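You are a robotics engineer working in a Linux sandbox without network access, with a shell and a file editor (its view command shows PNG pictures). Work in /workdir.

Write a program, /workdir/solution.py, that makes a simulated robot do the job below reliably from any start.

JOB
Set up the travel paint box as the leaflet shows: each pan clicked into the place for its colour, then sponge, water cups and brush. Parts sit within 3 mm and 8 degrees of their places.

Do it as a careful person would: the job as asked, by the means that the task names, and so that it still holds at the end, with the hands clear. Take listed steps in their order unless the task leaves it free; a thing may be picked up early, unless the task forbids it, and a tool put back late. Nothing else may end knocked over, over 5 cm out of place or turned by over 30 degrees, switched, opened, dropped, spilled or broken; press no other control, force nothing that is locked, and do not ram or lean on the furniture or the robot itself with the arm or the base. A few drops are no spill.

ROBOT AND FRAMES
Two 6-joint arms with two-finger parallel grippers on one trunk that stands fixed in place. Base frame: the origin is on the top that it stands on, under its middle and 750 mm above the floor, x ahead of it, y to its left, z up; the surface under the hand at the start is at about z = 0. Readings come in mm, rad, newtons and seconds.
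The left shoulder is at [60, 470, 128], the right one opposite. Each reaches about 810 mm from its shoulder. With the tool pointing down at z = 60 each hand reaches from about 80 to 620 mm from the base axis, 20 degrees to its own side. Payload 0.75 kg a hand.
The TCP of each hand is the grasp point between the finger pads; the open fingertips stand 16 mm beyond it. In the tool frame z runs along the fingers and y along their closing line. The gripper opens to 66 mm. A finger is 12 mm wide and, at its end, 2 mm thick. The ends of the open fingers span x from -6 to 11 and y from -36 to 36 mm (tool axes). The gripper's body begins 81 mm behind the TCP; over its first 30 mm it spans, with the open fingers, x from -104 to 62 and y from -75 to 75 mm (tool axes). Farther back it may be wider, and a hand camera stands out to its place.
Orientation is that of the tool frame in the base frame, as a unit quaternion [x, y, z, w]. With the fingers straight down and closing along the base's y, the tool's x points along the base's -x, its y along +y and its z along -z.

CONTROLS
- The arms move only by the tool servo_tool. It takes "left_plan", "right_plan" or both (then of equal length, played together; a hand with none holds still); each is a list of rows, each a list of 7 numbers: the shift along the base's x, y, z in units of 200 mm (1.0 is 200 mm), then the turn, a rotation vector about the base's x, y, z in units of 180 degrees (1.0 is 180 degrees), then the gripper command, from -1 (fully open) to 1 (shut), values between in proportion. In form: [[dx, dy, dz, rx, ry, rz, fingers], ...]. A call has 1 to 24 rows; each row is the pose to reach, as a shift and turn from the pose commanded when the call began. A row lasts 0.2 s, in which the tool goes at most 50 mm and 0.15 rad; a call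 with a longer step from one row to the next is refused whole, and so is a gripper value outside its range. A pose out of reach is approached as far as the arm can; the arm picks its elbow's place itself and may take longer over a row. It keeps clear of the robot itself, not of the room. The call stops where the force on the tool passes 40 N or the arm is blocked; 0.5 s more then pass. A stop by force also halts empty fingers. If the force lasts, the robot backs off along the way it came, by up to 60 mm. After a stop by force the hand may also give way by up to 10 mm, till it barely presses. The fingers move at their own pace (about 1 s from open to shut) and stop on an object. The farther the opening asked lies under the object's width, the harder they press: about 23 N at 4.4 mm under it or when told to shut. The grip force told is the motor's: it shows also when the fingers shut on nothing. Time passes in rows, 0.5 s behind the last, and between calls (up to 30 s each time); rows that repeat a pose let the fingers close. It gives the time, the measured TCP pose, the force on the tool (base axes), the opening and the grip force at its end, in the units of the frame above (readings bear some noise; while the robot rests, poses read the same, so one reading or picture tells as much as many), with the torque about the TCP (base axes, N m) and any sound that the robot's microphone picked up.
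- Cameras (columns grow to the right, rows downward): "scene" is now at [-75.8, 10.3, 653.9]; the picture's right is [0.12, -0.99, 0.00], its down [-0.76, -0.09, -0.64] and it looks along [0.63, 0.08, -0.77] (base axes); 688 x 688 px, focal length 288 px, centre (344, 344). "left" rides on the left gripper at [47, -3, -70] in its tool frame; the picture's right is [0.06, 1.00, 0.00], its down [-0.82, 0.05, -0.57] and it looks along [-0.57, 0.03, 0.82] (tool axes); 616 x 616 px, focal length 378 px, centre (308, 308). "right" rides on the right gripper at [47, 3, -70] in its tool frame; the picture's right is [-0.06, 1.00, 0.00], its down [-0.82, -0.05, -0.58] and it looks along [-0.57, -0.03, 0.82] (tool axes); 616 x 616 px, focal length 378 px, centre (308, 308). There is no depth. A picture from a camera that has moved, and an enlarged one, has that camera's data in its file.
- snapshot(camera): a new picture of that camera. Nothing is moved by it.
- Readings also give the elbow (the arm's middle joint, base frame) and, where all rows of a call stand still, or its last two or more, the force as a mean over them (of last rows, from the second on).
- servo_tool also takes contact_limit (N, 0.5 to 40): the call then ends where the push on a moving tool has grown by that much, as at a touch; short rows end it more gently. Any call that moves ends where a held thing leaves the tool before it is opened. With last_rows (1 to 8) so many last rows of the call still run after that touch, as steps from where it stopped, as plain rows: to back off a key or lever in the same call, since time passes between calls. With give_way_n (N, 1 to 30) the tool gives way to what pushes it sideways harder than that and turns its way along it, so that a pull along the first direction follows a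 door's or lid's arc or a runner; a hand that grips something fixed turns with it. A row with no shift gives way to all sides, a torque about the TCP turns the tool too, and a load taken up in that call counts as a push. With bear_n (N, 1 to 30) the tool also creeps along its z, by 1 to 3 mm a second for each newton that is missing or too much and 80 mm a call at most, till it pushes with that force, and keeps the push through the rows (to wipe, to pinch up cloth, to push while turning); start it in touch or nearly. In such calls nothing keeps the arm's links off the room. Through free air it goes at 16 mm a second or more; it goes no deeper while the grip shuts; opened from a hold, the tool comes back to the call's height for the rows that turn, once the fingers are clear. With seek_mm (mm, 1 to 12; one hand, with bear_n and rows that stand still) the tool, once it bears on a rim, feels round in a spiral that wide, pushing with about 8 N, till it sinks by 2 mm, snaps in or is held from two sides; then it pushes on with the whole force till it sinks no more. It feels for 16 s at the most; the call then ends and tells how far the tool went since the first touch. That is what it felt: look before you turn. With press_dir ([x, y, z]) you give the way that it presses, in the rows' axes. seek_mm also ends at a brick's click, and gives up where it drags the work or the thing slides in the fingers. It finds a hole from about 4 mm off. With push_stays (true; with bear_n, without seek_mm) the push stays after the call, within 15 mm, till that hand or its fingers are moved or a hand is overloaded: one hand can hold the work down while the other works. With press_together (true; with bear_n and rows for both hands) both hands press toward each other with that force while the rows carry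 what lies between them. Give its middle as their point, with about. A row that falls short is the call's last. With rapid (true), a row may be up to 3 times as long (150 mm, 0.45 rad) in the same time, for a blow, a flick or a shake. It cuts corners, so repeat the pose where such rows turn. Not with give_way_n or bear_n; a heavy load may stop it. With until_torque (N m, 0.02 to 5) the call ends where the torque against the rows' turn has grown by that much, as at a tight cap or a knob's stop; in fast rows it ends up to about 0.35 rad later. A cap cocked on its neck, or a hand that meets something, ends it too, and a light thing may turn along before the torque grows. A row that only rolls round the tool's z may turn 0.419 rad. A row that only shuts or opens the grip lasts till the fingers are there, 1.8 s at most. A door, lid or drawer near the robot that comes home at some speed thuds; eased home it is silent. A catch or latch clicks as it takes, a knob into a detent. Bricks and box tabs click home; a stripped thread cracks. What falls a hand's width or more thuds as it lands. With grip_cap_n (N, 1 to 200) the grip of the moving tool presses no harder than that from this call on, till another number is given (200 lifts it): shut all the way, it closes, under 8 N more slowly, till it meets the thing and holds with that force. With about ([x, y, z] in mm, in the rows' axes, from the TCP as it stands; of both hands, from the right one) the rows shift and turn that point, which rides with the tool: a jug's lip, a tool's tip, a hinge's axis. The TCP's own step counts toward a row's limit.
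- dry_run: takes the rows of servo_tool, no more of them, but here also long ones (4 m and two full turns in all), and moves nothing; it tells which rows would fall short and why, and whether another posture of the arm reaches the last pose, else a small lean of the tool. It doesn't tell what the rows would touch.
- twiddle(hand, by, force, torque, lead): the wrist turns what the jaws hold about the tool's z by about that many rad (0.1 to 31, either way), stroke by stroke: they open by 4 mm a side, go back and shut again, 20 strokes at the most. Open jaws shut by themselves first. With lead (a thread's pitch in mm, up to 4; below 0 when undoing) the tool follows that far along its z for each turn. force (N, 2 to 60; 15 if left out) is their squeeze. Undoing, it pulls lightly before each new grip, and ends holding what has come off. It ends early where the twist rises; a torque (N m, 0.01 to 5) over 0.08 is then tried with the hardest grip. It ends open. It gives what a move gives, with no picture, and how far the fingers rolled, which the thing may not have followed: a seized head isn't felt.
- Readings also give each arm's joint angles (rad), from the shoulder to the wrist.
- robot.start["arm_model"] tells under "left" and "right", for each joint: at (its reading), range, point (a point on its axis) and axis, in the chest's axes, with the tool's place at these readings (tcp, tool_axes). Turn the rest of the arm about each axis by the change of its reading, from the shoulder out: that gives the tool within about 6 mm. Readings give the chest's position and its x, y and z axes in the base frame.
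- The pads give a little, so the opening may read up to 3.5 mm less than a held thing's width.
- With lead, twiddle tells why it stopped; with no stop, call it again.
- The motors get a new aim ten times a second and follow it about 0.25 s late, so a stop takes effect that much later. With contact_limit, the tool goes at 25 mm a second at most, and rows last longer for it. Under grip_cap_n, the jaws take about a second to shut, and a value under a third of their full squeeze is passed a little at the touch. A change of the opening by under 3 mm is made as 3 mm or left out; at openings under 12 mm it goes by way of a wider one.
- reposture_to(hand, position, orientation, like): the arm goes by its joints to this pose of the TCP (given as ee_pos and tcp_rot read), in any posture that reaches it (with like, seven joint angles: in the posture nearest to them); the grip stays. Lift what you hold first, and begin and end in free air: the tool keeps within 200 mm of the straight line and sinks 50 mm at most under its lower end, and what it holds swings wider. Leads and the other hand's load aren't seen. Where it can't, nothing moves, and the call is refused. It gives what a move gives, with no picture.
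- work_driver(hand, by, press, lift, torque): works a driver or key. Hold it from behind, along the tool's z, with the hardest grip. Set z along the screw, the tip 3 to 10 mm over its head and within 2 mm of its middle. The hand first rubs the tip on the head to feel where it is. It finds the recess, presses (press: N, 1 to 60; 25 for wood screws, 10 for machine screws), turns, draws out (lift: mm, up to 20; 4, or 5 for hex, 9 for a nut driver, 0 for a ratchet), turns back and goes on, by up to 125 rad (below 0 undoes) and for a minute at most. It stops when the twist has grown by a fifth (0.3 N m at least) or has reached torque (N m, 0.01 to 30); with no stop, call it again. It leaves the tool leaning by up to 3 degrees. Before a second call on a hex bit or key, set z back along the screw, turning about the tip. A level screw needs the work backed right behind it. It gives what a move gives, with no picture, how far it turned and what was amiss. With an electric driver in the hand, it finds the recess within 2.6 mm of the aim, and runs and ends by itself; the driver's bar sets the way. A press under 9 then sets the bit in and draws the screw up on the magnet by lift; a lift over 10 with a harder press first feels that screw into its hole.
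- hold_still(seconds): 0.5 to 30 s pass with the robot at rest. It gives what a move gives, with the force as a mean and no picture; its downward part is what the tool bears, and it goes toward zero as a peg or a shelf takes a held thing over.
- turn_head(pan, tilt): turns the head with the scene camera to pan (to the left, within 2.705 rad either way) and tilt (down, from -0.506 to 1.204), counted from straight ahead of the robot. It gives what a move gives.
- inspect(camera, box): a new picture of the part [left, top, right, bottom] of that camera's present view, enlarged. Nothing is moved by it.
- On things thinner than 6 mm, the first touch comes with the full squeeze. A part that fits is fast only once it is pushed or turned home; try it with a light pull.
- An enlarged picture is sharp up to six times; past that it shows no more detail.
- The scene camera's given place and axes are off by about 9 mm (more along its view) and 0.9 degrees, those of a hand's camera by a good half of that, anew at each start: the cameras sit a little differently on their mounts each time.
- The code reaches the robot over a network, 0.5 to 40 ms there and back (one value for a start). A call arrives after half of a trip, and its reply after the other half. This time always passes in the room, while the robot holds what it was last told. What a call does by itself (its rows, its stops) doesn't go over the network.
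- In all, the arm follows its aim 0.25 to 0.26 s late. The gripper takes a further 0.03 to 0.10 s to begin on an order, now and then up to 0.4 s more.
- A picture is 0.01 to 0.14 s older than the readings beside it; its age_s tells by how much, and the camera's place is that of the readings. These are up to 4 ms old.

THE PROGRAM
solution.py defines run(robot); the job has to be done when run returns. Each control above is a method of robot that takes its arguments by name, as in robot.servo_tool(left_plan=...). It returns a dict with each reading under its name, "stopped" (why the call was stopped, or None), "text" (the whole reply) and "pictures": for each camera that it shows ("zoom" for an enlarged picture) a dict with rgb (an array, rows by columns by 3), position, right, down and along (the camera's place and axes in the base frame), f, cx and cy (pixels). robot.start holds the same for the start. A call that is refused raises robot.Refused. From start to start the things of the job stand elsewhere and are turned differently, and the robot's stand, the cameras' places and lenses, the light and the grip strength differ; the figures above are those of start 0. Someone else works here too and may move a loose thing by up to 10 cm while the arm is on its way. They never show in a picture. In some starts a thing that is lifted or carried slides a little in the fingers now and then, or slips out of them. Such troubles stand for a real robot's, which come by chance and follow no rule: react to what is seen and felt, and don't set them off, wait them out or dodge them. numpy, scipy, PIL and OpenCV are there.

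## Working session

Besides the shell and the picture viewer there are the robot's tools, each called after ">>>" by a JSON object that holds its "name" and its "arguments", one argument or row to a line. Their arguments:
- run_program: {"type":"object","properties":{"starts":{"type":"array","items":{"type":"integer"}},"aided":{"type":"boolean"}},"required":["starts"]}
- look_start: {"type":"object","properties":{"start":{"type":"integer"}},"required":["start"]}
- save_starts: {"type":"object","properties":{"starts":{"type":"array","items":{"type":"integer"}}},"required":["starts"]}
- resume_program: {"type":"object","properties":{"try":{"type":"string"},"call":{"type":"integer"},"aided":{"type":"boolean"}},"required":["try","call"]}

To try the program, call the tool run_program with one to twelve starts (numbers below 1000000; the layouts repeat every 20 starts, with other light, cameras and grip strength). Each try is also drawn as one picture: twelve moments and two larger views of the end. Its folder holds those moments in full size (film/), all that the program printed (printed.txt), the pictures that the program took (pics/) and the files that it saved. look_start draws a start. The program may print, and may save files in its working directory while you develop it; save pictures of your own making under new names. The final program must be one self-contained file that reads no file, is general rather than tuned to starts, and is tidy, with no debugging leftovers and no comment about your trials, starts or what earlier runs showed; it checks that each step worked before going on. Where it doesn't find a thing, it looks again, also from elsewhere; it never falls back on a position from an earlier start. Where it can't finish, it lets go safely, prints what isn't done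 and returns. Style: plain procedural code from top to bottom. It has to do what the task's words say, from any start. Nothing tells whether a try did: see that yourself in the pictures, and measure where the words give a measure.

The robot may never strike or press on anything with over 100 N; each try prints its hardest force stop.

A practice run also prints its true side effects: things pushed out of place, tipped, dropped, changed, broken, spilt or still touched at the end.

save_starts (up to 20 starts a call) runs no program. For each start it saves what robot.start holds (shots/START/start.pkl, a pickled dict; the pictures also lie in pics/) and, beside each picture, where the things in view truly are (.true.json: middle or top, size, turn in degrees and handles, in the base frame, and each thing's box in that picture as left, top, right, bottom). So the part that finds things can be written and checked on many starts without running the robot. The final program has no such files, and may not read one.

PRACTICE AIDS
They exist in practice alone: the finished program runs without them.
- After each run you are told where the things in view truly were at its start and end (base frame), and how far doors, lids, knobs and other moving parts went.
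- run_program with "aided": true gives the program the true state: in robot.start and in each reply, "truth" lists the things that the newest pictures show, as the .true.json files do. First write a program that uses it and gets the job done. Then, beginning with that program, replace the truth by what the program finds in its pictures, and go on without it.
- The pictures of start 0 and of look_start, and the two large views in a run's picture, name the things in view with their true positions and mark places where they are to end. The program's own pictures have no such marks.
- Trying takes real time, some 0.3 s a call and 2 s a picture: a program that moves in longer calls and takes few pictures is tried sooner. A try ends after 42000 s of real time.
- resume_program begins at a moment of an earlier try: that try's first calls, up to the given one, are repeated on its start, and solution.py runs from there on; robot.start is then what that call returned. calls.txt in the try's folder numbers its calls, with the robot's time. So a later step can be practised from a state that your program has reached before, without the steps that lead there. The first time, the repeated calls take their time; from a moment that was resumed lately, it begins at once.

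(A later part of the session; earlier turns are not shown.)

```bash
cd /workdir; cat src/p3_vision.py src/p4_motion.py
```

```text
# ---------------------------------------------------------------- fitting models to pictures

def camera_pose(picture):
    axes = np.c_[picture["right"], picture["down"], picture["along"]]
    return pose(Rotation.from_matrix(axes).as_matrix(), picture["position"])


def make_view(picture, T, solids=()):
    """A picture with the pose of its camera and the solids that may hide things in it."""
    return {"rgb": np.asarray(picture["rgb"], np.float32), "T": T, "f": picture["f"],
            "c": np.array([picture["cx"], picture["cy"]]) - 0.5, "solids": list(solids)}


def project(view, X):
    local = (X - view["T"][:3, 3]) @ view["T"][:3, :3]
    return local[..., :2] / np.maximum(local[..., 2:], 1) * view["f"] + view["c"]


def rays(view, u):
    flat = (np.asarray(u, float) - view["c"]) / view["f"]
    return np.concatenate([flat, np.ones_like(flat[..., :1])], -1) @ view["T"][:3, :3].T


def on_level(view, u, z):
    """Where the rays through the pixels u meet the height z."""
    eye, ray = view["T"][:3, 3], rays(view, u)
    return eye + ray * (z - eye[2]) / np.minimum(ray[..., 2:], -1e-3)


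def sample(image, u, blank=0):
    flat = np.clip(u, -9999, 9999).reshape(len(u), -1, 2).astype(np.float32)
    values = cv2.remap(image, flat[..., 0], flat[..., 1], cv2.INTER_LINEAR, borderValue=(blank,) * 3)
    return values.reshape(u.shape[:-1] + image.shape[2:])


def in_sight(view, X, margin=3):
    u = project(view, X)
    seen = ((u > margin) & (u < np.array(view["rgb"].shape[1::-1]) - 1 - margin)).all(1)
    for planes in view["solids"]:
        seen &= ~hides(planes, view["T"][:3, 3], X)
    return seen


def facing(model, eyes):
    """Which edge pieces show from the eyes (given in the model's frame)."""
    to_eye = unit(eyes[..., None, :] - model[:, :3])
    a, b = (to_eye * model[:, 9:12]).sum(-1), (to_eye * model[:, 12:15]).sum(-1)
    return np.where(model[:, 15] == OUTLINE, a * b < 0, np.minimum(a, b) > 0.22)


def match_edges(view, model, T, reach):
    """Seeks each visible edge piece of the model within reach (mm) across itself.

    Gives the pieces' places, the planes through the eye in which the picture shows them,
    how strongly it shows them (0 to 1), and their lengths as seen."""
    eye = view["T"][:3, 3]
    model = model[facing(model, apply(inverse(T), eye))]
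    model = model[in_sight(view, apply(T, model[:, :3]))]
    X = apply(T, model[:, :3])
    if len(X) < 6:
        return X[:0], X[:0], np.zeros(0), np.zeros(0)
    u = project(view, X)
    scale = view["f"] / ((X - eye) @ view["T"][:3, 2])
    along = project(view, X + model[:, 3:6] @ T[:3, :3].T) - u
    across = unit(along[:, ::-1] * (1, -1))
    to_bright = ((project(view, X + model[:, 6:9] @ T[:3, :3].T) - u) * across).sum(1)
    across[to_bright < 0] *= -1
    pixel = 1 / np.median(scale)
    step = max(min(0.5 * pixel, 0.2), reach / 14)
    edge_blur, rib_blur = max(0.8 * pixel, 0.12 * reach) / step, max(0.8, pixel) / step
    is_rib = model[:, 15] == RIB
    n = int(reach / step + 3 * (rib_blur if is_rib.any() else edge_blur)) + 2
    offsets = np.arange(-n, n + 1) * step
    grid = (u[:, None, None] + (across * scale[:, None])[:, None, None] * offsets[:, None, None]
            + along[:, None, None] * np.linspace(-0.4, 0.4, 5)[:, None])
    profile = sample(view["rgb"], grid, np.nan).mean(2)
    level = gaussian_filter1d(profile, 2 * edge_blur, axis=1, truncate=2, mode="nearest")
    level = np.nanmean(np.nan_to_num(level[:, n - 1:n + 2], nan=99), axis=(1, 2))[:, None] + 20
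    slope = gaussian_filter1d(profile, edge_blur, order=1, axis=1, truncate=3) * (2.5 * edge_blur)
    signed = np.abs(model[:, 6:9]).any(1)[:, None]
    response = np.where(signed, (slope.mean(2) + slope.max(2)) / 2, np.sqrt((slope ** 2).mean(2)) * 1.2)
    thin = max(0.25, 0.9 * pixel) / step
    for sort, blur, gain in ((RIB, rib_blur, -4), (GROOVE, thin, 12), (CREASE, 1.5 * thin, -10)):
        chosen = model[:, 15] == sort
        if chosen.any():
            ridge = gain * blur ** 2 * gaussian_filter1d(profile[chosen].mean(2), blur, order=2, axis=1, truncate=3.5)
            response[chosen] = np.maximum(ridge, 1.5 * response[chosen]) if sort == CREASE else ridge
    response = np.nan_to_num(response / level)
    low, mid, high = response[:, :-2], response[:, 1:-1], response[:, 2:]
    offsets = offsets[1:-1]
    strength = np.clip(mid, 0, None) ** 2 / (mid ** 2 + 0.08 ** 2)
    strength *= (mid >= low) & (mid > high) & (np.abs(offsets) <= reach)
    best = np.arange(len(u)), np.argmax(strength * (1 + 0.3 * np.tanh(mid)) / (1 + (offsets / reach) ** 2), 1)
    low, mid, high = low[best], mid[best], high[best]
    shift = offsets[best[1]] + step * np.clip((low - high) / (2 * (low - 2 * mid + high) - 1e-9), -1, 1)
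    found = u + across * (shift * scale)[:, None]
    planes = unit(np.cross(rays(view, found), rays(view, found + along)))
    return X, planes, strength[best], np.linalg.norm(along, axis=1) / scale


def fit_model(view, model, T, reaches, prior=None, spread=(30, 30, 30, 1, 1, 1)):
    """Refines the pose T of a model, held to the prior within spread (mm and rad).

    Gives the pose, the share of the visible edge length that fits, and that length."""
    eye, prior, spread = view["T"][:3, 3], T if prior is None else prior, np.array(spread, float)
    pixel = np.linalg.norm(T[:3, 3] - eye) / view["f"]
    for reach in reaches:
        reach = max(reach, 1.5 * pixel)
        X, planes, strength, length = match_edges(view, model, T, reach)
        if len(X) == 0:
            return T, 0.0, 0.0
        local = apply(inverse(T), X)
        for noise in (reach / 2, reach / 3, reach / 5):
            X = apply(T, local)
            miss = ((X - eye) * planes).sum(1)
            J = np.c_[planes, np.cross(X - T[:3, 3], planes)]
            weight = strength * length / (noise ** 2 + miss ** 2) / 6
            H = (J.T * weight) @ J + np.diag(spread ** -2)
            T = nudged(T, -np.linalg.solve(H, J.T @ (weight * miss) + difference(T, prior) / spread ** 2))
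    miss = ((apply(T, local) - eye) * planes).sum(1)
    fits = strength * np.exp(-0.5 * (miss / max(0.3, 0.6 * pixel)) ** 2)
    return T, (fits * length).sum() / length.sum(), length.sum()


def edge_maps(view, centre, cell, half):
    """Edge strength round centre on a coarse grid: 16 signed and 8 unsigned directions."""
    eye = view["T"][:3, 3]
    far, z = np.linalg.norm(centre - eye), unit(centre - eye)
    x = unit(np.cross(view["T"][:3, 1], z))
    R = np.c_[x, np.cross(z, x), z]
    fine = (np.arange(4 * (2 * half + 1)) - 4 * half - 1.5) * cell / 4
    X = centre + fine[None, :, None] * R[:, 0] + fine[:, None, None] * R[:, 1]
    image = cv2.GaussianBlur(sample(view["rgb"], project(view, X), np.nan), (0, 0), 0.85)
    level = cv2.blur(np.nan_to_num(image.mean(2), nan=99), (5, 5))[..., None] + 20
    gx, gy = (np.nan_to_num(cv2.Sobel(image, cv2.CV_32F, *d) / level) * 0.35 for d in ((1, 0), (0, 1)))
    total = (gx ** 2 + gy ** 2).sum(2) + 1e-6
    maps = np.zeros((24, 2 * half + 1, 2 * half + 1), np.float32)
    for k in range(8):
        g = gx * np.float32(np.cos(k * np.pi / 8)) + gy * np.float32(np.sin(k * np.pi / 8))
        power = (g ** 2).sum(2)
        strength = power / (power + 3 * 0.08 ** 2) * (power / total) ** 3
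        rising = g.sum(2) > 0
        for i, m in ((k, strength * rising), (k + 8, strength * ~rising), (k + 16, strength)):
            wide = 0.6 * cv2.dilate(m, np.ones((8, 8))) + 0.4 * cv2.dilate(m, np.ones((4, 4)))
            maps[i] = wide[2::4, 2::4]
    return maps, R, far


def propose(view, model, turns, centre, radius, cell, count):
    """The poses within radius of centre, as seen, in which the model best meets the edges."""
    own = int(1.2 * np.linalg.norm(model[:, :3], axis=1).max() / cell) + 1
    free = int(np.ceil(radius / cell))
    maps, R, far = edge_maps(view, centre, cell, own + free)
    local = np.einsum("ji,hjk->hik", R, turns).astype(np.float32)
    h, k = np.nonzero(facing(model, -far * local[:, 2]))
    X, D, B = (np.einsum("nij,nj->ni", local[h], model[k, i:i + 3].astype(np.float32)) for i in (0, 3, 6))
    u = X[:, :2] * far / (far + X[:, 2:])
    D, B = (V[:, :2] - V[:, 2:] * u / far for V in (D, B))
    across = D[:, ::-1] * (1, -1)
    across[(across * B).sum(1) < 0] *= -1
    way = np.round(np.arctan2(across[:, 1], across[:, 0]) * 8 / np.pi).astype(int) % 16
    way = np.where(np.abs(B).any(1), way, 16 + way % 8)
    at = np.clip(np.round(u / cell).astype(int) + own, 0, 2 * own)
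    used, column = np.unique(np.ravel_multi_index((way, at[:, 1], at[:, 0]), (24, 2 * own + 1, 2 * own + 1)),
                             return_inverse=True)
    windows = np.lib.stride_tricks.sliding_window_view(maps - 0.4, (2 * free + 1,) * 2, axis=(1, 2))
    windows = windows[np.unravel_index(used, windows.shape[:3])].reshape(len(used), -1)
    lengths = csr_matrix((np.linalg.norm(D, axis=1).astype(np.float32), (h, column)), (len(turns), len(used)))
    scores = lengths @ windows
    shifts = (np.stack(np.unravel_index(scores.argmax(1), (2 * free + 1,) * 2), 1) - free) * cell
    poses = []
    for i in np.argsort(-scores.max(1))[:40 * count]:
        T = pose(turns[i], centre + R[:, 1] * shifts[i, 0] + R[:, 0] * shifts[i, 1])
        if all(np.linalg.norm(T[:3, 3] - P[:3, 3]) > 3 * cell or T[:3, 2] @ P[:3, 2] < 0.93
               or abs(T[:3, 1] @ P[:3, 1]) < 0.96 for P in poses):
            poses.append(T)
        if len(poses) == count:
            break
    return poses


def turn_grid(spins, step=15):
    """Orientations: z axes all over the sphere, each with so many spins in half a turn."""
    turns = []
    for tilt in np.radians(np.arange(0, 181, step)):
        ways = max(1, int(round(360 * np.sin(tilt) / step)))
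        for way in np.arange(ways) * 2 * np.pi / ways:
            lean = turn(way * EZ) @ turn(tilt * EY)
            turns += [lean @ turn(a * EZ) for a in np.arange(spins) * np.pi / spins]
    return np.array(turns)


# ---------------------------------------------------------------- moving the arms
# "Read" angles are those that the motors tell; true poses are corrected by the calibration.
# The aim is the pose last commanded; the joints trail it by their friction and their load.

LOWEST = np.array([-3.0, -1.78, 0.45, -3.0, 0.3, -3.0])
HIGHEST = np.array([3.0, 1.18, 3.0, 3.0, 2.15, 3.0])
COMPLIANCE = np.array([7, 4, 4, 12, 9, 60]) / 1000


def read_pose(cell, hand):
    reply = cell["reply"]
    return pose(Rotation.from_quat(reply[hand + "_tcp_rot"]).as_matrix(), reply[hand + "_ee_pos"])


def read_angles(cell, hand):
    """The joint angles, refined by the tool pose, which reads finer than they do."""
    q = np.delete(np.array(cell["reply"][hand + "_joint angles"], float), 2)
    now, J = forward(hand, q)
    weight = np.array([1, 1, 1, 200, 200, 200])
    J = J * weight[:, None]
    return q + np.linalg.solve(J.T @ J + 25 * np.eye(6), J.T @ (difference(read_pose(cell, hand), now) * weight))


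def weight_torques(hand, q):
    """The torque (N m) that the arm's own weight puts on each joint."""
    T, J = forward(hand, q)
    torques = -0.9 * (J[2] + np.cross(J[3:].T, -110 * T[:3, 2])[:, 2])
    fore = 0.45 * 300 * np.sin(q[1] + q[2])
    torques[1:3] += fore + 1.2 * (59.55 * np.cos(q[1]) + 300 * np.sin(q[1])), fore
    return torques * 0.00981


def true_pose(cell, hand):
    q, errors = read_angles(cell, hand), cell[hand]["errors"]
    return forward(hand, q + errors[:6] + errors[6:12] * weight_torques(hand, q))[0]


def angles_for(cell, hand, T):
    """The read angles at which the tool truly has the pose T; None if it can't."""
    q, errors = backward(hand, T), cell[hand]["errors"]
    q = q - errors[:6] - errors[6:12] * weight_torques(hand, q)
    return q if (q > LOWEST).all() and (q < HIGHEST).all() else None


def lag(arm, hand, q):
    """How far the aim must lead the joints, given the ways (+1 or -1) in which they last moved."""
    load = weight_torques(hand, q)[1]
    usual = np.array([0, -3.5 - 2.45 * load, -8, 0, 0, 0]) + arm["ways"] * (4, 12 + 1.1 * abs(load), 9.5, 4, 5, 5)
    return usual / 1000 + np.where(arm["ways"] > 0, *arm["trim"])


def send(cell, control, **arguments):
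    reply = getattr(cell["robot"], control)(**arguments)
    cell["reply"] = reply
    cell["snaps"] += "snap" in str(reply.get("heard"))
    return reply


def reset_aim(cell, hand):
    """Goes by the joints to where the tool is, after which the aim is known."""
    T = cell[hand]["aim"] = read_pose(cell, hand)
    send(cell, "reposture_to", hand=hand, position=T[:3, 3].tolist(), like=list(cell["reply"][hand + "_joint angles"]),
         orientation=Rotation.from_matrix(T[:3, :3]).as_quat().tolist())


def rows_for(arm, poses):
    return [(difference(T, arm["aim"]) / (200, 200, 200, np.pi, np.pi, np.pi)).tolist() + [arm["grip"]] for T in poses]


def play(cell, hand, aims, hold=0, **options):
    """Runs the aim through these joint angles. Where that is cut short, the hand rises and False is returned."""
    arm = cell[hand]
    poses = []
    for a, b in zip([backward(hand, arm["aim"])] + list(aims), aims):
        step = difference(forward(hand, b)[0], forward(hand, a)[0])
        n = int(max(np.linalg.norm(step[:3]) / 46, np.linalg.norm(step[3:]) / 0.135)) + 1
        poses += [forward(hand, a + (b - a) * (i + 1) / n)[0] for i in range(n)]
    poses += poses[-1:] * hold
    for first in range(0, len(poses), 24):
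        part = poses[first:first + 24]
        reply = send(cell, "servo_tool", **{hand + "_plan": rows_for(arm, part)}, **options)
        arm["aim"] = part[-1]
        if reply["stopped"] or "out of reach" in reply["text"]:
            send(cell, "servo_tool", **{hand + "_plan": rows_for(arm, [shifted(part[-1], z * EZ) for z in (15, 35, 55)])})
            reset_aim(cell, hand)
            return False
    return True


def straight(hand, q0, q1, pace):
    """Joint angles that take the tool in a straight line between two postures."""
    A, B = forward(hand, q0)[0], forward(hand, q1)[0]
    n = int(max(np.linalg.norm(B[:3, 3] - A[:3, 3]) / pace, np.abs(q1 - q0).max() * 300 / pace)) + 1
    path = []
    for t in np.arange(1, n + 1) / n:
        between = (1 - t) * q0 + t * q1
        z = unit((1 - t) * A[:3, 2] + t * B[:3, 2])
        x = unit(np.cross(EY, z))
        q = backward(hand, pose(np.c_[x, np.cross(z, x), z], (1 - t) * A[:3, 3] + t * B[:3, 3]))
        path.append(between if np.isnan(q).any() else np.r_[q[:5], between[5]])
    return path


def follow(cell, hand, path):
    """Takes the joints along a path of read angles, leading each by its lag, which it learns as it goes."""
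    arm = cell[hand]
    turning, aims = read_angles(cell, hand), []
    for q in path:
        moves = np.where((q - turning) * arm["ways"] > 0, True, np.abs(q - turning) > 0.002)
        arm["ways"] = np.where(moves, np.sign(q - turning), arm["ways"])
        turning = np.where(moves, q, turning)
        aims.append(q + lag(arm, hand, q))
    if not play(cell, hand, aims, hold=3):
        return False
    if np.linalg.norm(cell["reply"][hand + "_wrist_force"]) < 4.5:
        miss = np.clip(path[-1] - read_angles(cell, hand), -0.008, 0.008)
        arm["trim"] += 0.15 * miss * [arm["ways"] > 0, arm["ways"] < 0]
    return True


def move_to(cell, hand, poses, pace):
    """Takes the tool in straight lines through these true poses, pace mm a row."""
    stations = [read_angles(cell, hand)] + [angles_for(cell, hand, T) for T in poses]
    if any(q is None for q in stations):
        return False
    return follow(cell, hand, [q for a, b in zip(stations, stations[1:]) for q in straight(hand, a, b, pace)])


def push_down(cell, hand, q, force):
    """Bends the soft joints from the posture q so that the fingertips bear straight down with this force."""
    arm, (T, J) = cell[hand], forward(hand, q)
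    torques = -force / 1000 * (J[2] + np.cross(J[3:].T, T[:3, :3] @ TIP)[:, 2])
    arm["ways"] = np.where(np.abs(torques) > 0.03 * force, np.sign(torques), arm["ways"])
    start, end = backward(hand, arm["aim"]), q + lag(arm, hand, q) + COMPLIANCE * torques
    return play(cell, hand, np.linspace(start, end, 4)[1:], hold=2)


def gap_of(cell, hand):
    return cell["reply"][hand + "_finger_gap"]


def set_gap(cell, hand, gap, **options):
    cell[hand]["grip"] = float(np.clip(1 - gap / 33, -1, 1))
    return play(cell, hand, [backward(hand, cell[hand]["aim"])], **options)
```

```bash
cd /workdir; cat src/p5_calibrate.py src/p6_world.py src/p7_seeing.py
```

```text
# ---------------------------------------------------------------- calibration
# Each arm has 18 errors: joint offsets, joint flex under weight, and its camera's place.

ERROR_SPREAD = np.r_[0.04, 0.04, 0.04, 0.04, 0.04, 0.08, [1e-6, 0.003, 0.003, 0.003, 0.003, 1e-6], 5, 5, 5, [0.012] * 3]


def mount(cell, hand):
    return nudged(cell[hand]["mount"], cell[hand]["errors"][12:])


def take_picture(cell, camera, box=None):
    if box is None:
        return cell["robot"].snapshot(camera=camera)["pictures"][camera]
    return cell["robot"].inspect(camera=camera, box=[int(v) for v in box])["pictures"]["zoom"]


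def hand_view(cell, hand, solids=()):
    tool = true_pose(cell, hand)
    fingers = [moved_solid(tool, planes) for planes in finger_solids(gap_of(cell, hand))]
    view = make_view(take_picture(cell, hand), tool @ mount(cell, hand), fingers + list(solids))
    return dict(view, white=cell[hand]["white"])


def refit_box(view, T, reaches=(4, 3, 2, 1, 1)):
    return fit_model(view, BOX_MODEL, T, reaches, spread=(20, 20, 20, 0.05, 0.05, 0.05))


def find_box(view, guess, radius, wobble):
    """The box's pose as this view shows it, or None."""
    steps = np.arange(-wobble, wobble + 0.01, 0.05)
    turns = np.array([turn((a, b, c)) @ guess[:3, :3] for a in steps for b in steps for c in steps])
    starts = propose(view, BOX_MODEL, turns, guess[:3, 3], radius, 3.5, 6) + [guess]
    T = max((refit_box(view, T, (9, 7, 5, 3, 2, 1)) for T in starts), key=lambda fit: fit[1])[0]
    T, share, _ = max((refit_box(view, shifted(T, T[:3, 1] * 23 * k), (7, 5, 3, 2, 1, 1)) for k in (-1, 0, 1)),
                      key=lambda fit: fit[1])
    return T if share > 0.6 else None


def see_fingers(cell, hand, view):
    """The camera's place on the hand as the fingers in its picture tell it, or None."""
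    model = finger_model(gap_of(cell, hand))
    view = dict(view, T=cell[hand]["mount"], solids=[])
    fits = [fit_model(view, model, pose(p=start), (8, 6, 4, 2, 1, 0.5, 0.5), pose(), (5, 5, 5, 0.012, 0.012, 0.012))
            for start in ((0, 0, 0), (4, 0, 0), (-4, 0, 0), (0, 4, 0), (0, -4, 0))]
    T, share, _ = max(fits, key=lambda fit: fit[1])
    return inverse(T) @ cell[hand]["mount"] if share > 0.85 else None


def solve_errors(cell):
    """Finds the box's place and the arms' errors that explain all sightings of box and fingers."""
    def box_pose(x):
        return pose(turn(x[2] * EZ), (x[0], x[1], RIB_LEVEL))

    def misses(x):
        errors = dict(zip(SIDE, x[3:].reshape(2, 18) * ERROR_SPREAD))
        out = [x[3:]]
        for hand, q, load, box, fingers in cell["sightings"]:
            e = errors[hand]
            camera = nudged(cell[hand]["mount"], e[12:])
            seen = forward(hand, q + e[:6] + e[6:12] * load)[0] @ camera @ box
            out.append(difference(seen, box_pose(x)) / (0.5, 0.5, 0.7, 0.004, 0.004, 0.003))
            if fingers is not None:
                out.append(difference(camera @ inverse(fingers) @ pose(p=(4, 0, 12)), pose(p=(4, 0, 12)))
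                           / (0.3, 0.3, 0.5, 0.012, 0.012, 0.008))
        return np.concatenate(out + [difference(box_pose(x), cell["box_guess"])[[0, 1, 5]] / (10, 10, 0.02)])

    start = np.r_[cell["box"][:2, 3], turn_vector(cell["box"][:3, :3])[2],
                  np.ravel([cell[hand]["errors"] / ERROR_SPREAD for hand in SIDE])]
    x = least_squares(misses, start, loss="soft_l1", f_scale=2, x_scale="jac", max_nfev=12).x
    cell["box"] = box_pose(x)
    for hand, errors in zip(SIDE, x[3:].reshape(2, 18) * ERROR_SPREAD):
        cell[hand]["errors"] = errors


def viewing_pose(cell, hand, target, far, R):
    """The tool pose with the axes R whose camera has the target, so far away, above the fingers."""
    camera = pose(R) @ mount(cell, hand)
    return pose(R, target - camera[:3, 3] - far * unit(camera[:3, 2] - 0.3 * camera[:3, 1]))


def calibration_poses(cell, hand):
    """Tool poses from which the camera sees the box, in postures that differ as much as they can."""
    random, tools = np.random.default_rng(0), []
    for _ in range(1500):
        R = turn(np.r_[random.uniform(-0.55, 0.55, 2), 0]) @ turn(random.uniform(-np.pi, np.pi) * EZ) @ DOWN
        T = viewing_pose(cell, hand, cell["box"][:3, 3], random.uniform(170, 290), R)
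        q = angles_for(cell, hand, T)
        if q is not None and abs(q[5]) < 2.7 and T[2, 3] > 85 and -(T @ mount(cell, hand))[2, 2] > 0.72:
            tools.append(T)
    tools = np.array(tools)
    tools = tools[room_for(fixed_solids(cell), tools, 66) > 40]
    q = backward(hand, tools)
    chosen = [np.argmin(np.abs(q[:, 3]) + np.abs(q[:, 1] + q[:, 2] + q[:, 4] - np.pi))]
    for _ in range(8):
        chosen.append(np.argmax(np.linalg.norm((q[:, None] - q[chosen]) * (3, 3, 2, 1.5, 1.5, 0.5), axis=2).min(1)))
    return tools[sorted(chosen, key=lambda i: q[i, 5])]


def calibrate(cell, hand):
    """Learns the arm's errors, and its camera's white, from pictures of the empty box."""
    shots, earlier = [], cell["sightings"]
    for T in calibration_poses(cell, hand):
        if travel(cell, hand, T):
            view = hand_view(cell, hand)
            shots.append((read_angles(cell, hand), view, see_fingers(cell, hand, view)))
    for search in (True, False):
        cell["sightings"], errors = list(earlier), cell[hand]["errors"]
        for q, view, fingers in shots:
            load = weight_torques(hand, q)
            view["T"] = forward(hand, q + errors[:6] + errors[6:12] * load)[0] @ mount(cell, hand)
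            box, share, _ = (find_box(view, cell["box"], 45, 0.1), 1, 0) if search else refit_box(view, cell["box"])
            if box is not None and share > 0.6:
                cell["sightings"].append((hand, q, load, inverse(view["T"]) @ box, fingers))
        solve_errors(cell)
    cell[hand]["white"] = white_of(cell, [view for _, view, _ in shots])
    return len(cell["sightings"]) - len(earlier) >= 5


# ---------------------------------------------------------------- the kit and its surroundings

BOARD_LEVEL = 13.0
BOARD = ((-102, -311, -18), (400, 311, -5))
LEAFLET = solid([(226 + d + 152 * t, y, -5 + 263 * t) for d in (0, 8) for y in (-213, 213) for t in (0, 1)])

# In the box's frame: board and leaflet; floor and lid; battens; walls; sponge and cup holders; brush rests.
KIT = [solid(corners(*BOARD)), LEAFLET] + [solid(corners((x0, y0, -5), (x1, y1, top))) for x0, x1, y0, y1, top in (
    (-61, 61, -120, 120, 0), (60, 188, -120, 120, 3),
    (-70, -62, -90, 90, 3), (-40, 40, 120, 129, 3), (-40, 40, -129, -120, 3),
    (-61.7, -59.3, -120, 120, 10), (59.3, 64, -120, 120, 10), (-61, 61, 117.7, 120, 10), (-61, 61, -120, -117.7, 10),
    (-41, 41, 84, 106, 3.3), (-47, 47, -113, -73, 2.6),
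    (-8, 8, -5.1, 0.1, 7), (-8, 8, -59.8, -54.6, 7), (165, 183, -222, -213, 5.7), (165, 183, -277, -268, 5.7))]
PRONGS = [solid(corners((x0, y0, -5), (x1, y1, top))) for x0, x1, y0, y1, top in (
    (-8, 8, -5.1, 0.1, 12), (-8, 8, -59.8, -54.6, 12), (165, 183, -222, -213, 13), (165, 183, -277, -268, 13))]

# In the base frame: the mast, the arms' bases and the wall behind the table.
ROBOT = [solid(prism(52, 0, 60)), solid(np.vstack([prism(35, 0, 90), prism(30, 500, 550) - (130, 0, 0)]))] + [
    solid(prism(radius, 0, top) + (60, y, 0)) for y in (470, -470) for radius, top in ((108, 22), (72, 78), (55, 170))]
WALL = solid(corners((690, -900, 0), (900, 900, 900)))

# The leaflet's steps: the back row, then the front row, each listed from right to left.
ROWS = (("purple", "pink", "red", "orange", "yellow", "white"), ("black", "grey", "brown", "green", "teal", "blue"))

# Red, green and blue of each part, as shares of those of the box.
COLOURS = {"white": (1.22, 1.19, 1.11), "yellow": (1.16, 0.95, 0.13), "orange": (1.11, 0.55, 0.17),
           "red": (0.92, 0.22, 0.19), "pink": (1.16, 0.6, 0.76), "purple": (0.49, 0.3, 0.69),
           "blue": (0.22, 0.38, 0.83), "teal": (0.2, 0.67, 0.67), "green": (0.32, 0.65, 0.23),
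           "brown": (0.52, 0.32, 0.22), "grey": (0.61, 0.63, 0.63), "black": (0.23, 0.23, 0.22),
           "sponge": (1.09, 0.92, 0.21), "back cup": (0.59, 0.83, 1.0), "front cup": (0.59, 0.83, 1.0),
           "brush": (0.53, 0.34, 0.29)}

# Of each kind: its edge models, its coloured patches, the corners of its hull, the turns that leave
# it looking the same, the turns to try when seeking it and the grain (mm) of that search.
KINDS = {
    "pan": {"models": [pan_model(False), pan_model(True)],
            "patches": block_patches((19, 30, 12), (EX, -EX, EY, -EY, EZ)),
            "hull": corners((-9.5, -15, -6), (9.5, 15, 6)), "same": spins(2),
            "turns": turn_grid(14), "grain": 1.6},
    "sponge": {"models": [sponge_model()],
               "patches": block_patches((16, 76, 20), (EX, -EX, EY, -EY, EZ, -EZ)),
               "hull": corners((-8, -38, -10), (8, 38, 10)), "same": spins(2) + [R @ DOWN for R in spins(2)],
               "turns": np.array([R for R in turn_grid(18) if R[2, 2] > -0.1]), "grain": 2.6},
    "cup": {"models": [cup_model()],
            "patches": round_patches([(17, -7, 1, 0), (17, 0, 1, 0), (17, 7, 1, 0), (16.6, 14, 0, 1), (9, -14, 0, -1)]),
            "hull": prism(17.7, -14.3, 14.3), "same": spins(18),
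            "turns": turn_grid(1, 10), "grain": 1.6},
    "brush": {"models": [brush_model()],
              "patches": round_patches([(4, z, 1, 0) for z in (-45, -20, 10)]),
              "hull": prism(4.4, -71, 71, 8), "same": spins(24),
              "turns": np.array([R @ turn(a * EY) for R in spins(120) for a in (1.42, 1.57, 1.72)]), "grain": 3.0},
}
for shape in KINDS.values():
    shape["solid"] = solid(shape["hull"])
    outline = shape["models"][0][shape["models"][0][:, 15] == OUTLINE, :3]
    shape["skin"] = np.random.default_rng(0).permutation(outline)[:200]


def list_things():
    """The parts in the order of the leaflet, each with its place in the box's frame.

    Within a row, the pans beside the brush rests come first, while there is room to hold them by their sides."""
    across = turn(np.pi / 2 * EZ)
    places = [("pan", row[i], pose(across, (x, -53.2 + 23 * i, 3.0)))
              for row, x in zip(ROWS, (27.2, -27.2)) for i in (0, 2, 4, 1, 3, 5)]
    places += [("sponge", "sponge", pose(across, (0, 95, 7))),
               ("cup", "back cup", pose(p=(27.2, -93.35, 11.5))), ("cup", "front cup", pose(p=(-27.2, -93.35, 11.5))),
               ("brush", "brush", pose(turn(-np.pi / 2 * EX), (0, 3, 11.4)))]
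    return [{"kind": kind, "name": name, "place": place, "T": None, "done": False, "failed": []}
            for kind, name, place in places]


def hull_of(thing, grow=0.0):
    return moved_solid(thing["T"], KINDS[thing["kind"]]["solid"] - (0, 0, 0, grow))


def supports(cell):
    """What a thing may lie on: the table first, then the board, the box and the leaflet."""
    return [np.array([[0, 0, 1.0, 0]])] + [moved_solid(cell["box"], planes) for planes in KIT]


def fixed_solids(cell):
    return supports(cell) + [moved_solid(cell["box"], planes) for planes in PRONGS] + ROBOT + [WALL]


def other_solids(cell, thing=None, grow=0.0):
    return [hull_of(other, grow) for other in cell["things"] if other is not thing and other["T"] is not None]


def obstacles(cell, thing=None):
    return fixed_solids(cell) + other_solids(cell, thing) + cell["clutter"]


def solids_near(solids, X, reach):
    """The table, and those of the other solids that come within reach of the points X."""
    middle = X.mean(0)
    reach += np.linalg.norm(X - middle, axis=1).max()
    return solids[:1] + [planes for planes in solids[1:] if clearance(planes, middle) < reach]


def least_clearance(solids, X):
    return np.min([clearance(planes, X).min(-1) for planes in solids], 0)


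def on_board(cell, X, margin=0.0):
    local = apply(inverse(cell["box"]), X)[..., :2]
    return ((local > np.array(BOARD[0][:2]) + margin) & (local < np.array(BOARD[1][:2]) - margin)).all(-1)


def ground(cell, X):
    return np.where(on_board(cell, X), BOARD_LEVEL, 0.0)


def squared(kind, T):
    """A round thing's pose, spun about its axis so that its x axis is level."""
    x = np.cross(EZ, T[:3, 2])
    if kind not in ("cup", "brush") or np.linalg.norm(x) < 0.1:
        return T
    return pose(np.c_[unit(x), np.cross(T[:3, 2], unit(x)), T[:3, 2]], T[:3, 3])


# ---------------------------------------------------------------- finding the parts

FREE = (10, 10, 10, 0.4, 0.4, 0.4)
RESTING = (10, 10, 1.0, 0.015, 0.015, 0.4)


def merit(fit):
    return (fit[1] - 0.4) * fit[2]


def fit_kind(view, kind, T, reaches, spread):
    """The best fit from T on; a pan is also tried as the white one and the other way up."""
    models = KINDS[kind]["models"]
    fit = fit_model(view, models[0], T, reaches, spread=spread)
    if kind != "pan":
        return fit
    return max([fit] + [fit_model(view, model, start @ pose(R), reaches[-3:], spread=spread)
                        for model, R, start in ((models[1], None, T), (models[0], DOWN, fit[0]), (models[1], DOWN, T))],
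               key=merit)


def levelled(kind, T):
    """T turned by the least angle that lets such a thing lie flat."""
    up = T[2, :3]
    ways = np.array([EZ, unit(up * (1, 1, 0))]) if kind in ("cup", "brush") else np.eye(3)
    way = ways[np.argmax(np.abs(ways @ up))]
    way = T[:3, :3] @ way * np.sign(way @ up)
    return pose(turn(unit(np.cross(way, EZ)) * np.arccos(min(way[2], 1))) @ T[:3, :3], T[:3, 3])


def come_to_rest(solids, view, kind, T):
    """T moved along the line of sight to where the thing touches what lies under it."""
    way = T[:3, 3] - view["T"][:3, 3]
    doubt = 0.025 * np.linalg.norm(way)
    steps = np.arange(-40, 40, 0.7)
    X = apply(T, KINDS[kind]["skin"]) + steps[:, None, None] * unit(way)
    solids = solids_near(solids, X[len(X) // 2], 42)
    gap, lower = least_clearance(solids, X), least_clearance(solids, X - 2 * EZ)
    misfit = np.minimum(gap, 0) ** 2 + np.maximum(lower + 2, 0) ** 2 + (steps / doubt) ** 2
    return shifted(T, unit(way) * steps[np.argmin(misfit)])


def seek_kind(view, solids, kind, centre, radius, guesses=()):
    """The best pose of such a thing within radius of centre, as seen, and how well it fits.

    Lying flat is likelier than leaning, the more so where there is nothing to lean on."""
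    model, turns, grain = KINDS[kind]["models"][0], KINDS[kind]["turns"], KINDS[kind]["grain"]
    reaches = grain * np.array([2, 1.2, 0.7, 0.4])
    flat = turns[np.abs(turns[:, 2]).max(1) > 0.995]
    leaning = [fit_model(view, model, T, reaches[:3], spread=FREE)
               for T in propose(view, model, turns, centre, radius, grain, 8) + list(guesses)]
    leaning = [fit_kind(view, kind, fit[0], reaches[1:], FREE) for fit in sorted(leaning, key=merit)[-3:]]
    fits = []
    for T in propose(view, model, flat, centre, radius, grain, 4) + [fit[0] for fit in leaning] + list(guesses):
        T = come_to_rest(solids, view, kind, levelled(kind, T))
        fits.append(fit_kind(view, kind, T, reaches, RESTING))
    for T, share, length in leaning:
        X = apply(come_to_rest(solids, view, kind, T), KINDS[kind]["skin"])
        propped = least_clearance(solids, X[X[:, 2] > X[:, 2].min() + 4]) < 3
        fits.append((T, share, length * (0.85 if propped else 0.5)))
    return max(fits, key=merit)


def white_of(cell, views):
    """The colour in which these views show the bare inside of the box's lid."""
    X = apply(cell["box"], [(x, y, -2) for x in range(80, 180, 12) for y in range(-105, -64, 8)])
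    return np.median(np.vstack([sample(view["rgb"], project(view, X))[in_sight(view, X)] for view in views]), 0)


def colour_of(view, kind, T):
    """The colour of a thing, less the shade on its steep faces."""
    patches = KINDS[kind]["patches"]
    X, normals = apply(T, patches[:, :3]), patches[:, 3:] @ T[:3, :3].T
    shown = np.clip((unit(view["T"][:3, 3] - X) * normals).sum(1) - 0.2, 1e-6, 1) * (1.1 + normals[:, 2]) ** 2
    shown *= in_sight(view, X) + 1e-6
    rgb = sample(view["rgb"], project(view, X)) / (0.62 + 0.38 * np.clip(normals[:, 2:], 0, 1))
    order = np.argsort(rgb, 0)
    middle = np.argmax(np.cumsum(shown[order], 0) > shown.sum() / 2, 0)
    return np.take_along_axis(rgb, order, 0)[middle, range(3)] / view["white"]


def colour_misfit(rgb, name):
    """How far colours are from that of the named part; some shade or glare counts little."""
    shade, glare = (a.reshape(-1, 1) for a in np.meshgrid(np.arange(-0.6, 0.31, 0.1), (0, 0.1, 0.2, 0.3)))
    looks = np.log(np.exp(shade) * COLOURS[name] + glare + 0.06)
    return (np.linalg.norm(np.log(rgb[..., None, :] + 0.06) - looks, axis=-1) + (0.4 * np.abs(shade) + glare).T).min(-1)


def has_colour(view, thing, T):
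    """Whether what lies at T has about the thing's colour, and not rather that of another pan."""
    rgb = colour_of(view, thing["kind"], T)
    rivals = [name for row in ROWS for name in row] if thing["kind"] == "pan" else [thing["name"]]
    return colour_misfit(rgb, thing["name"]) < min(0.8, 0.2 + min(colour_misfit(rgb, name) for name in rivals))


def busy_spots(view):
    """Where the view has edges in more than one direction: the places, and how much so, busiest first."""
    shrink = min(1.0, 1.15 * view["T"][2, 3] / view["f"])
    small = cv2.resize(view["rgb"], None, fx=shrink, fy=shrink, interpolation=cv2.INTER_AREA)
    small = cv2.GaussianBlur(np.log(small + 20), (0, 0), 0.8)
    gx, gy = cv2.Sobel(small, cv2.CV_32F, 1, 0), cv2.Sobel(small, cv2.CV_32F, 0, 1)
    power = (gx ** 2 + gy ** 2).sum(2)
    xx, xy, yy = (cv2.GaussianBlur((a * b).sum(2) / (power + 0.4), (0, 0), 7)
                  for a, b in ((gx, gx), (gx, gy), (gy, gy)))
    busy = (xx + yy) / 2 - np.hypot((xx - yy) / 2, xy)
    rows, columns = np.nonzero((busy == cv2.dilate(busy, np.ones((15, 15)))) & (busy > 0.07))
    order = np.argsort(-busy[rows, columns])
    return on_level(view, (np.c_[columns, rows][order] + 0.5) / shrink - 0.5, 20.0), busy[rows, columns][order]


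def over_box(cell, X):
    local = apply(inverse(cell["box"]), X)
    return (np.abs(local[..., 0] - 62) < 136) & (np.abs(local[..., 1]) < 132)


def sight_things(cell, view, wanted):
    """All that looks like one of the wanted things, the best fit first, and the busy spots left over."""
    solids = supports(cell) + [hull_of(thing) for thing in cell["things"] if thing["done"]]
    known = [hull_of(thing, 5) for thing in cell["things"] if thing["T"] is not None]
    spots, busy = busy_spots(view)
    open_air = least_clearance(ROBOT, spots[:, None]) > 8
    open_air &= in_sight(view, spots + 12 * EZ) & (spots[:, 0] > 20) & (np.abs(spots[:, 1] - cell["box"][1, 3]) < 470)
    open_air &= (spots[:, 0] < 660) & (~over_box(cell, spots) | ("bare" in cell))
    sightings, around = [], np.array([(x, y, 0) for x in range(-14, 15, 4) for y in range(-14, 15, 4)])
    for spot in spots[open_air]:
        if any(hides(planes, view["T"][:3, 3], spot[None] - 15 * EZ)[0] for planes in known):
            continue
        nearby = sample(view["rgb"], project(view, spot + around)) / view["white"]
        for kind in sorted({thing["kind"] for thing in wanted if np.sort(colour_misfit(nearby, thing["name"]))[2] < 0.22}):
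            T, share, length = seek_kind(view, solids, kind, spot, np.abs(KINDS[kind]["hull"]).max() + 5)
            T = come_to_rest(solids, view, kind, T)
            colour = colour_of(view, kind, T)
            misfit = min(colour_misfit(colour, thing["name"]) for thing in wanted if thing["kind"] == kind)
            is_box = "bare" in cell and over_box(cell, T[:3, 3]) and np.abs(colour - colour_of(cell["bare"], kind, T)).max() < 0.12
            if share > 0.55 and merit((T, share, length)) > 35 and misfit < 0.5 and not is_box:
                sightings.append({"kind": kind, "T": T, "colour": colour, "merit": merit((T, share, length))})
                if sightings[-1]["merit"] > 60:
                    known.append(hull_of(sightings[-1], 3))
    kept = []
    for sighting in sorted(sightings, key=lambda sighting: -sighting["merit"]):
        core = apply(sighting["T"], 0.5 * KINDS[sighting["kind"]]["skin"])
        if all(clearance(hull_of(other), core).min() > 0 for other in kept):
            kept.append(sighting)
    return kept, spots[open_air & (busy > 0.12)]


def identify(cell, view):
    """Gives a pose to each thing that lacks one and that the view shows; returns the busy spots."""
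    wanted = [thing for thing in cell["things"] if thing["T"] is None]
    sightings, spots = sight_things(cell, view, wanted)
    costs = np.full((len(wanted), len(sightings) + len(wanted)), 0.6)
    for i, thing in enumerate(wanted):
        for j, sighting in enumerate(sightings):
            same_kind = sighting["kind"] == thing["kind"]
            costs[i, j] = colour_misfit(sighting["colour"], thing["name"]) + 6 / (sighting["merit"] - 20) if same_kind else 9
    for i, j in zip(*linear_sum_assignment(costs)):
        if j < len(sightings):
            wanted[i]["T"] = squared(wanted[i]["kind"], sightings[j]["T"])
    return spots
```

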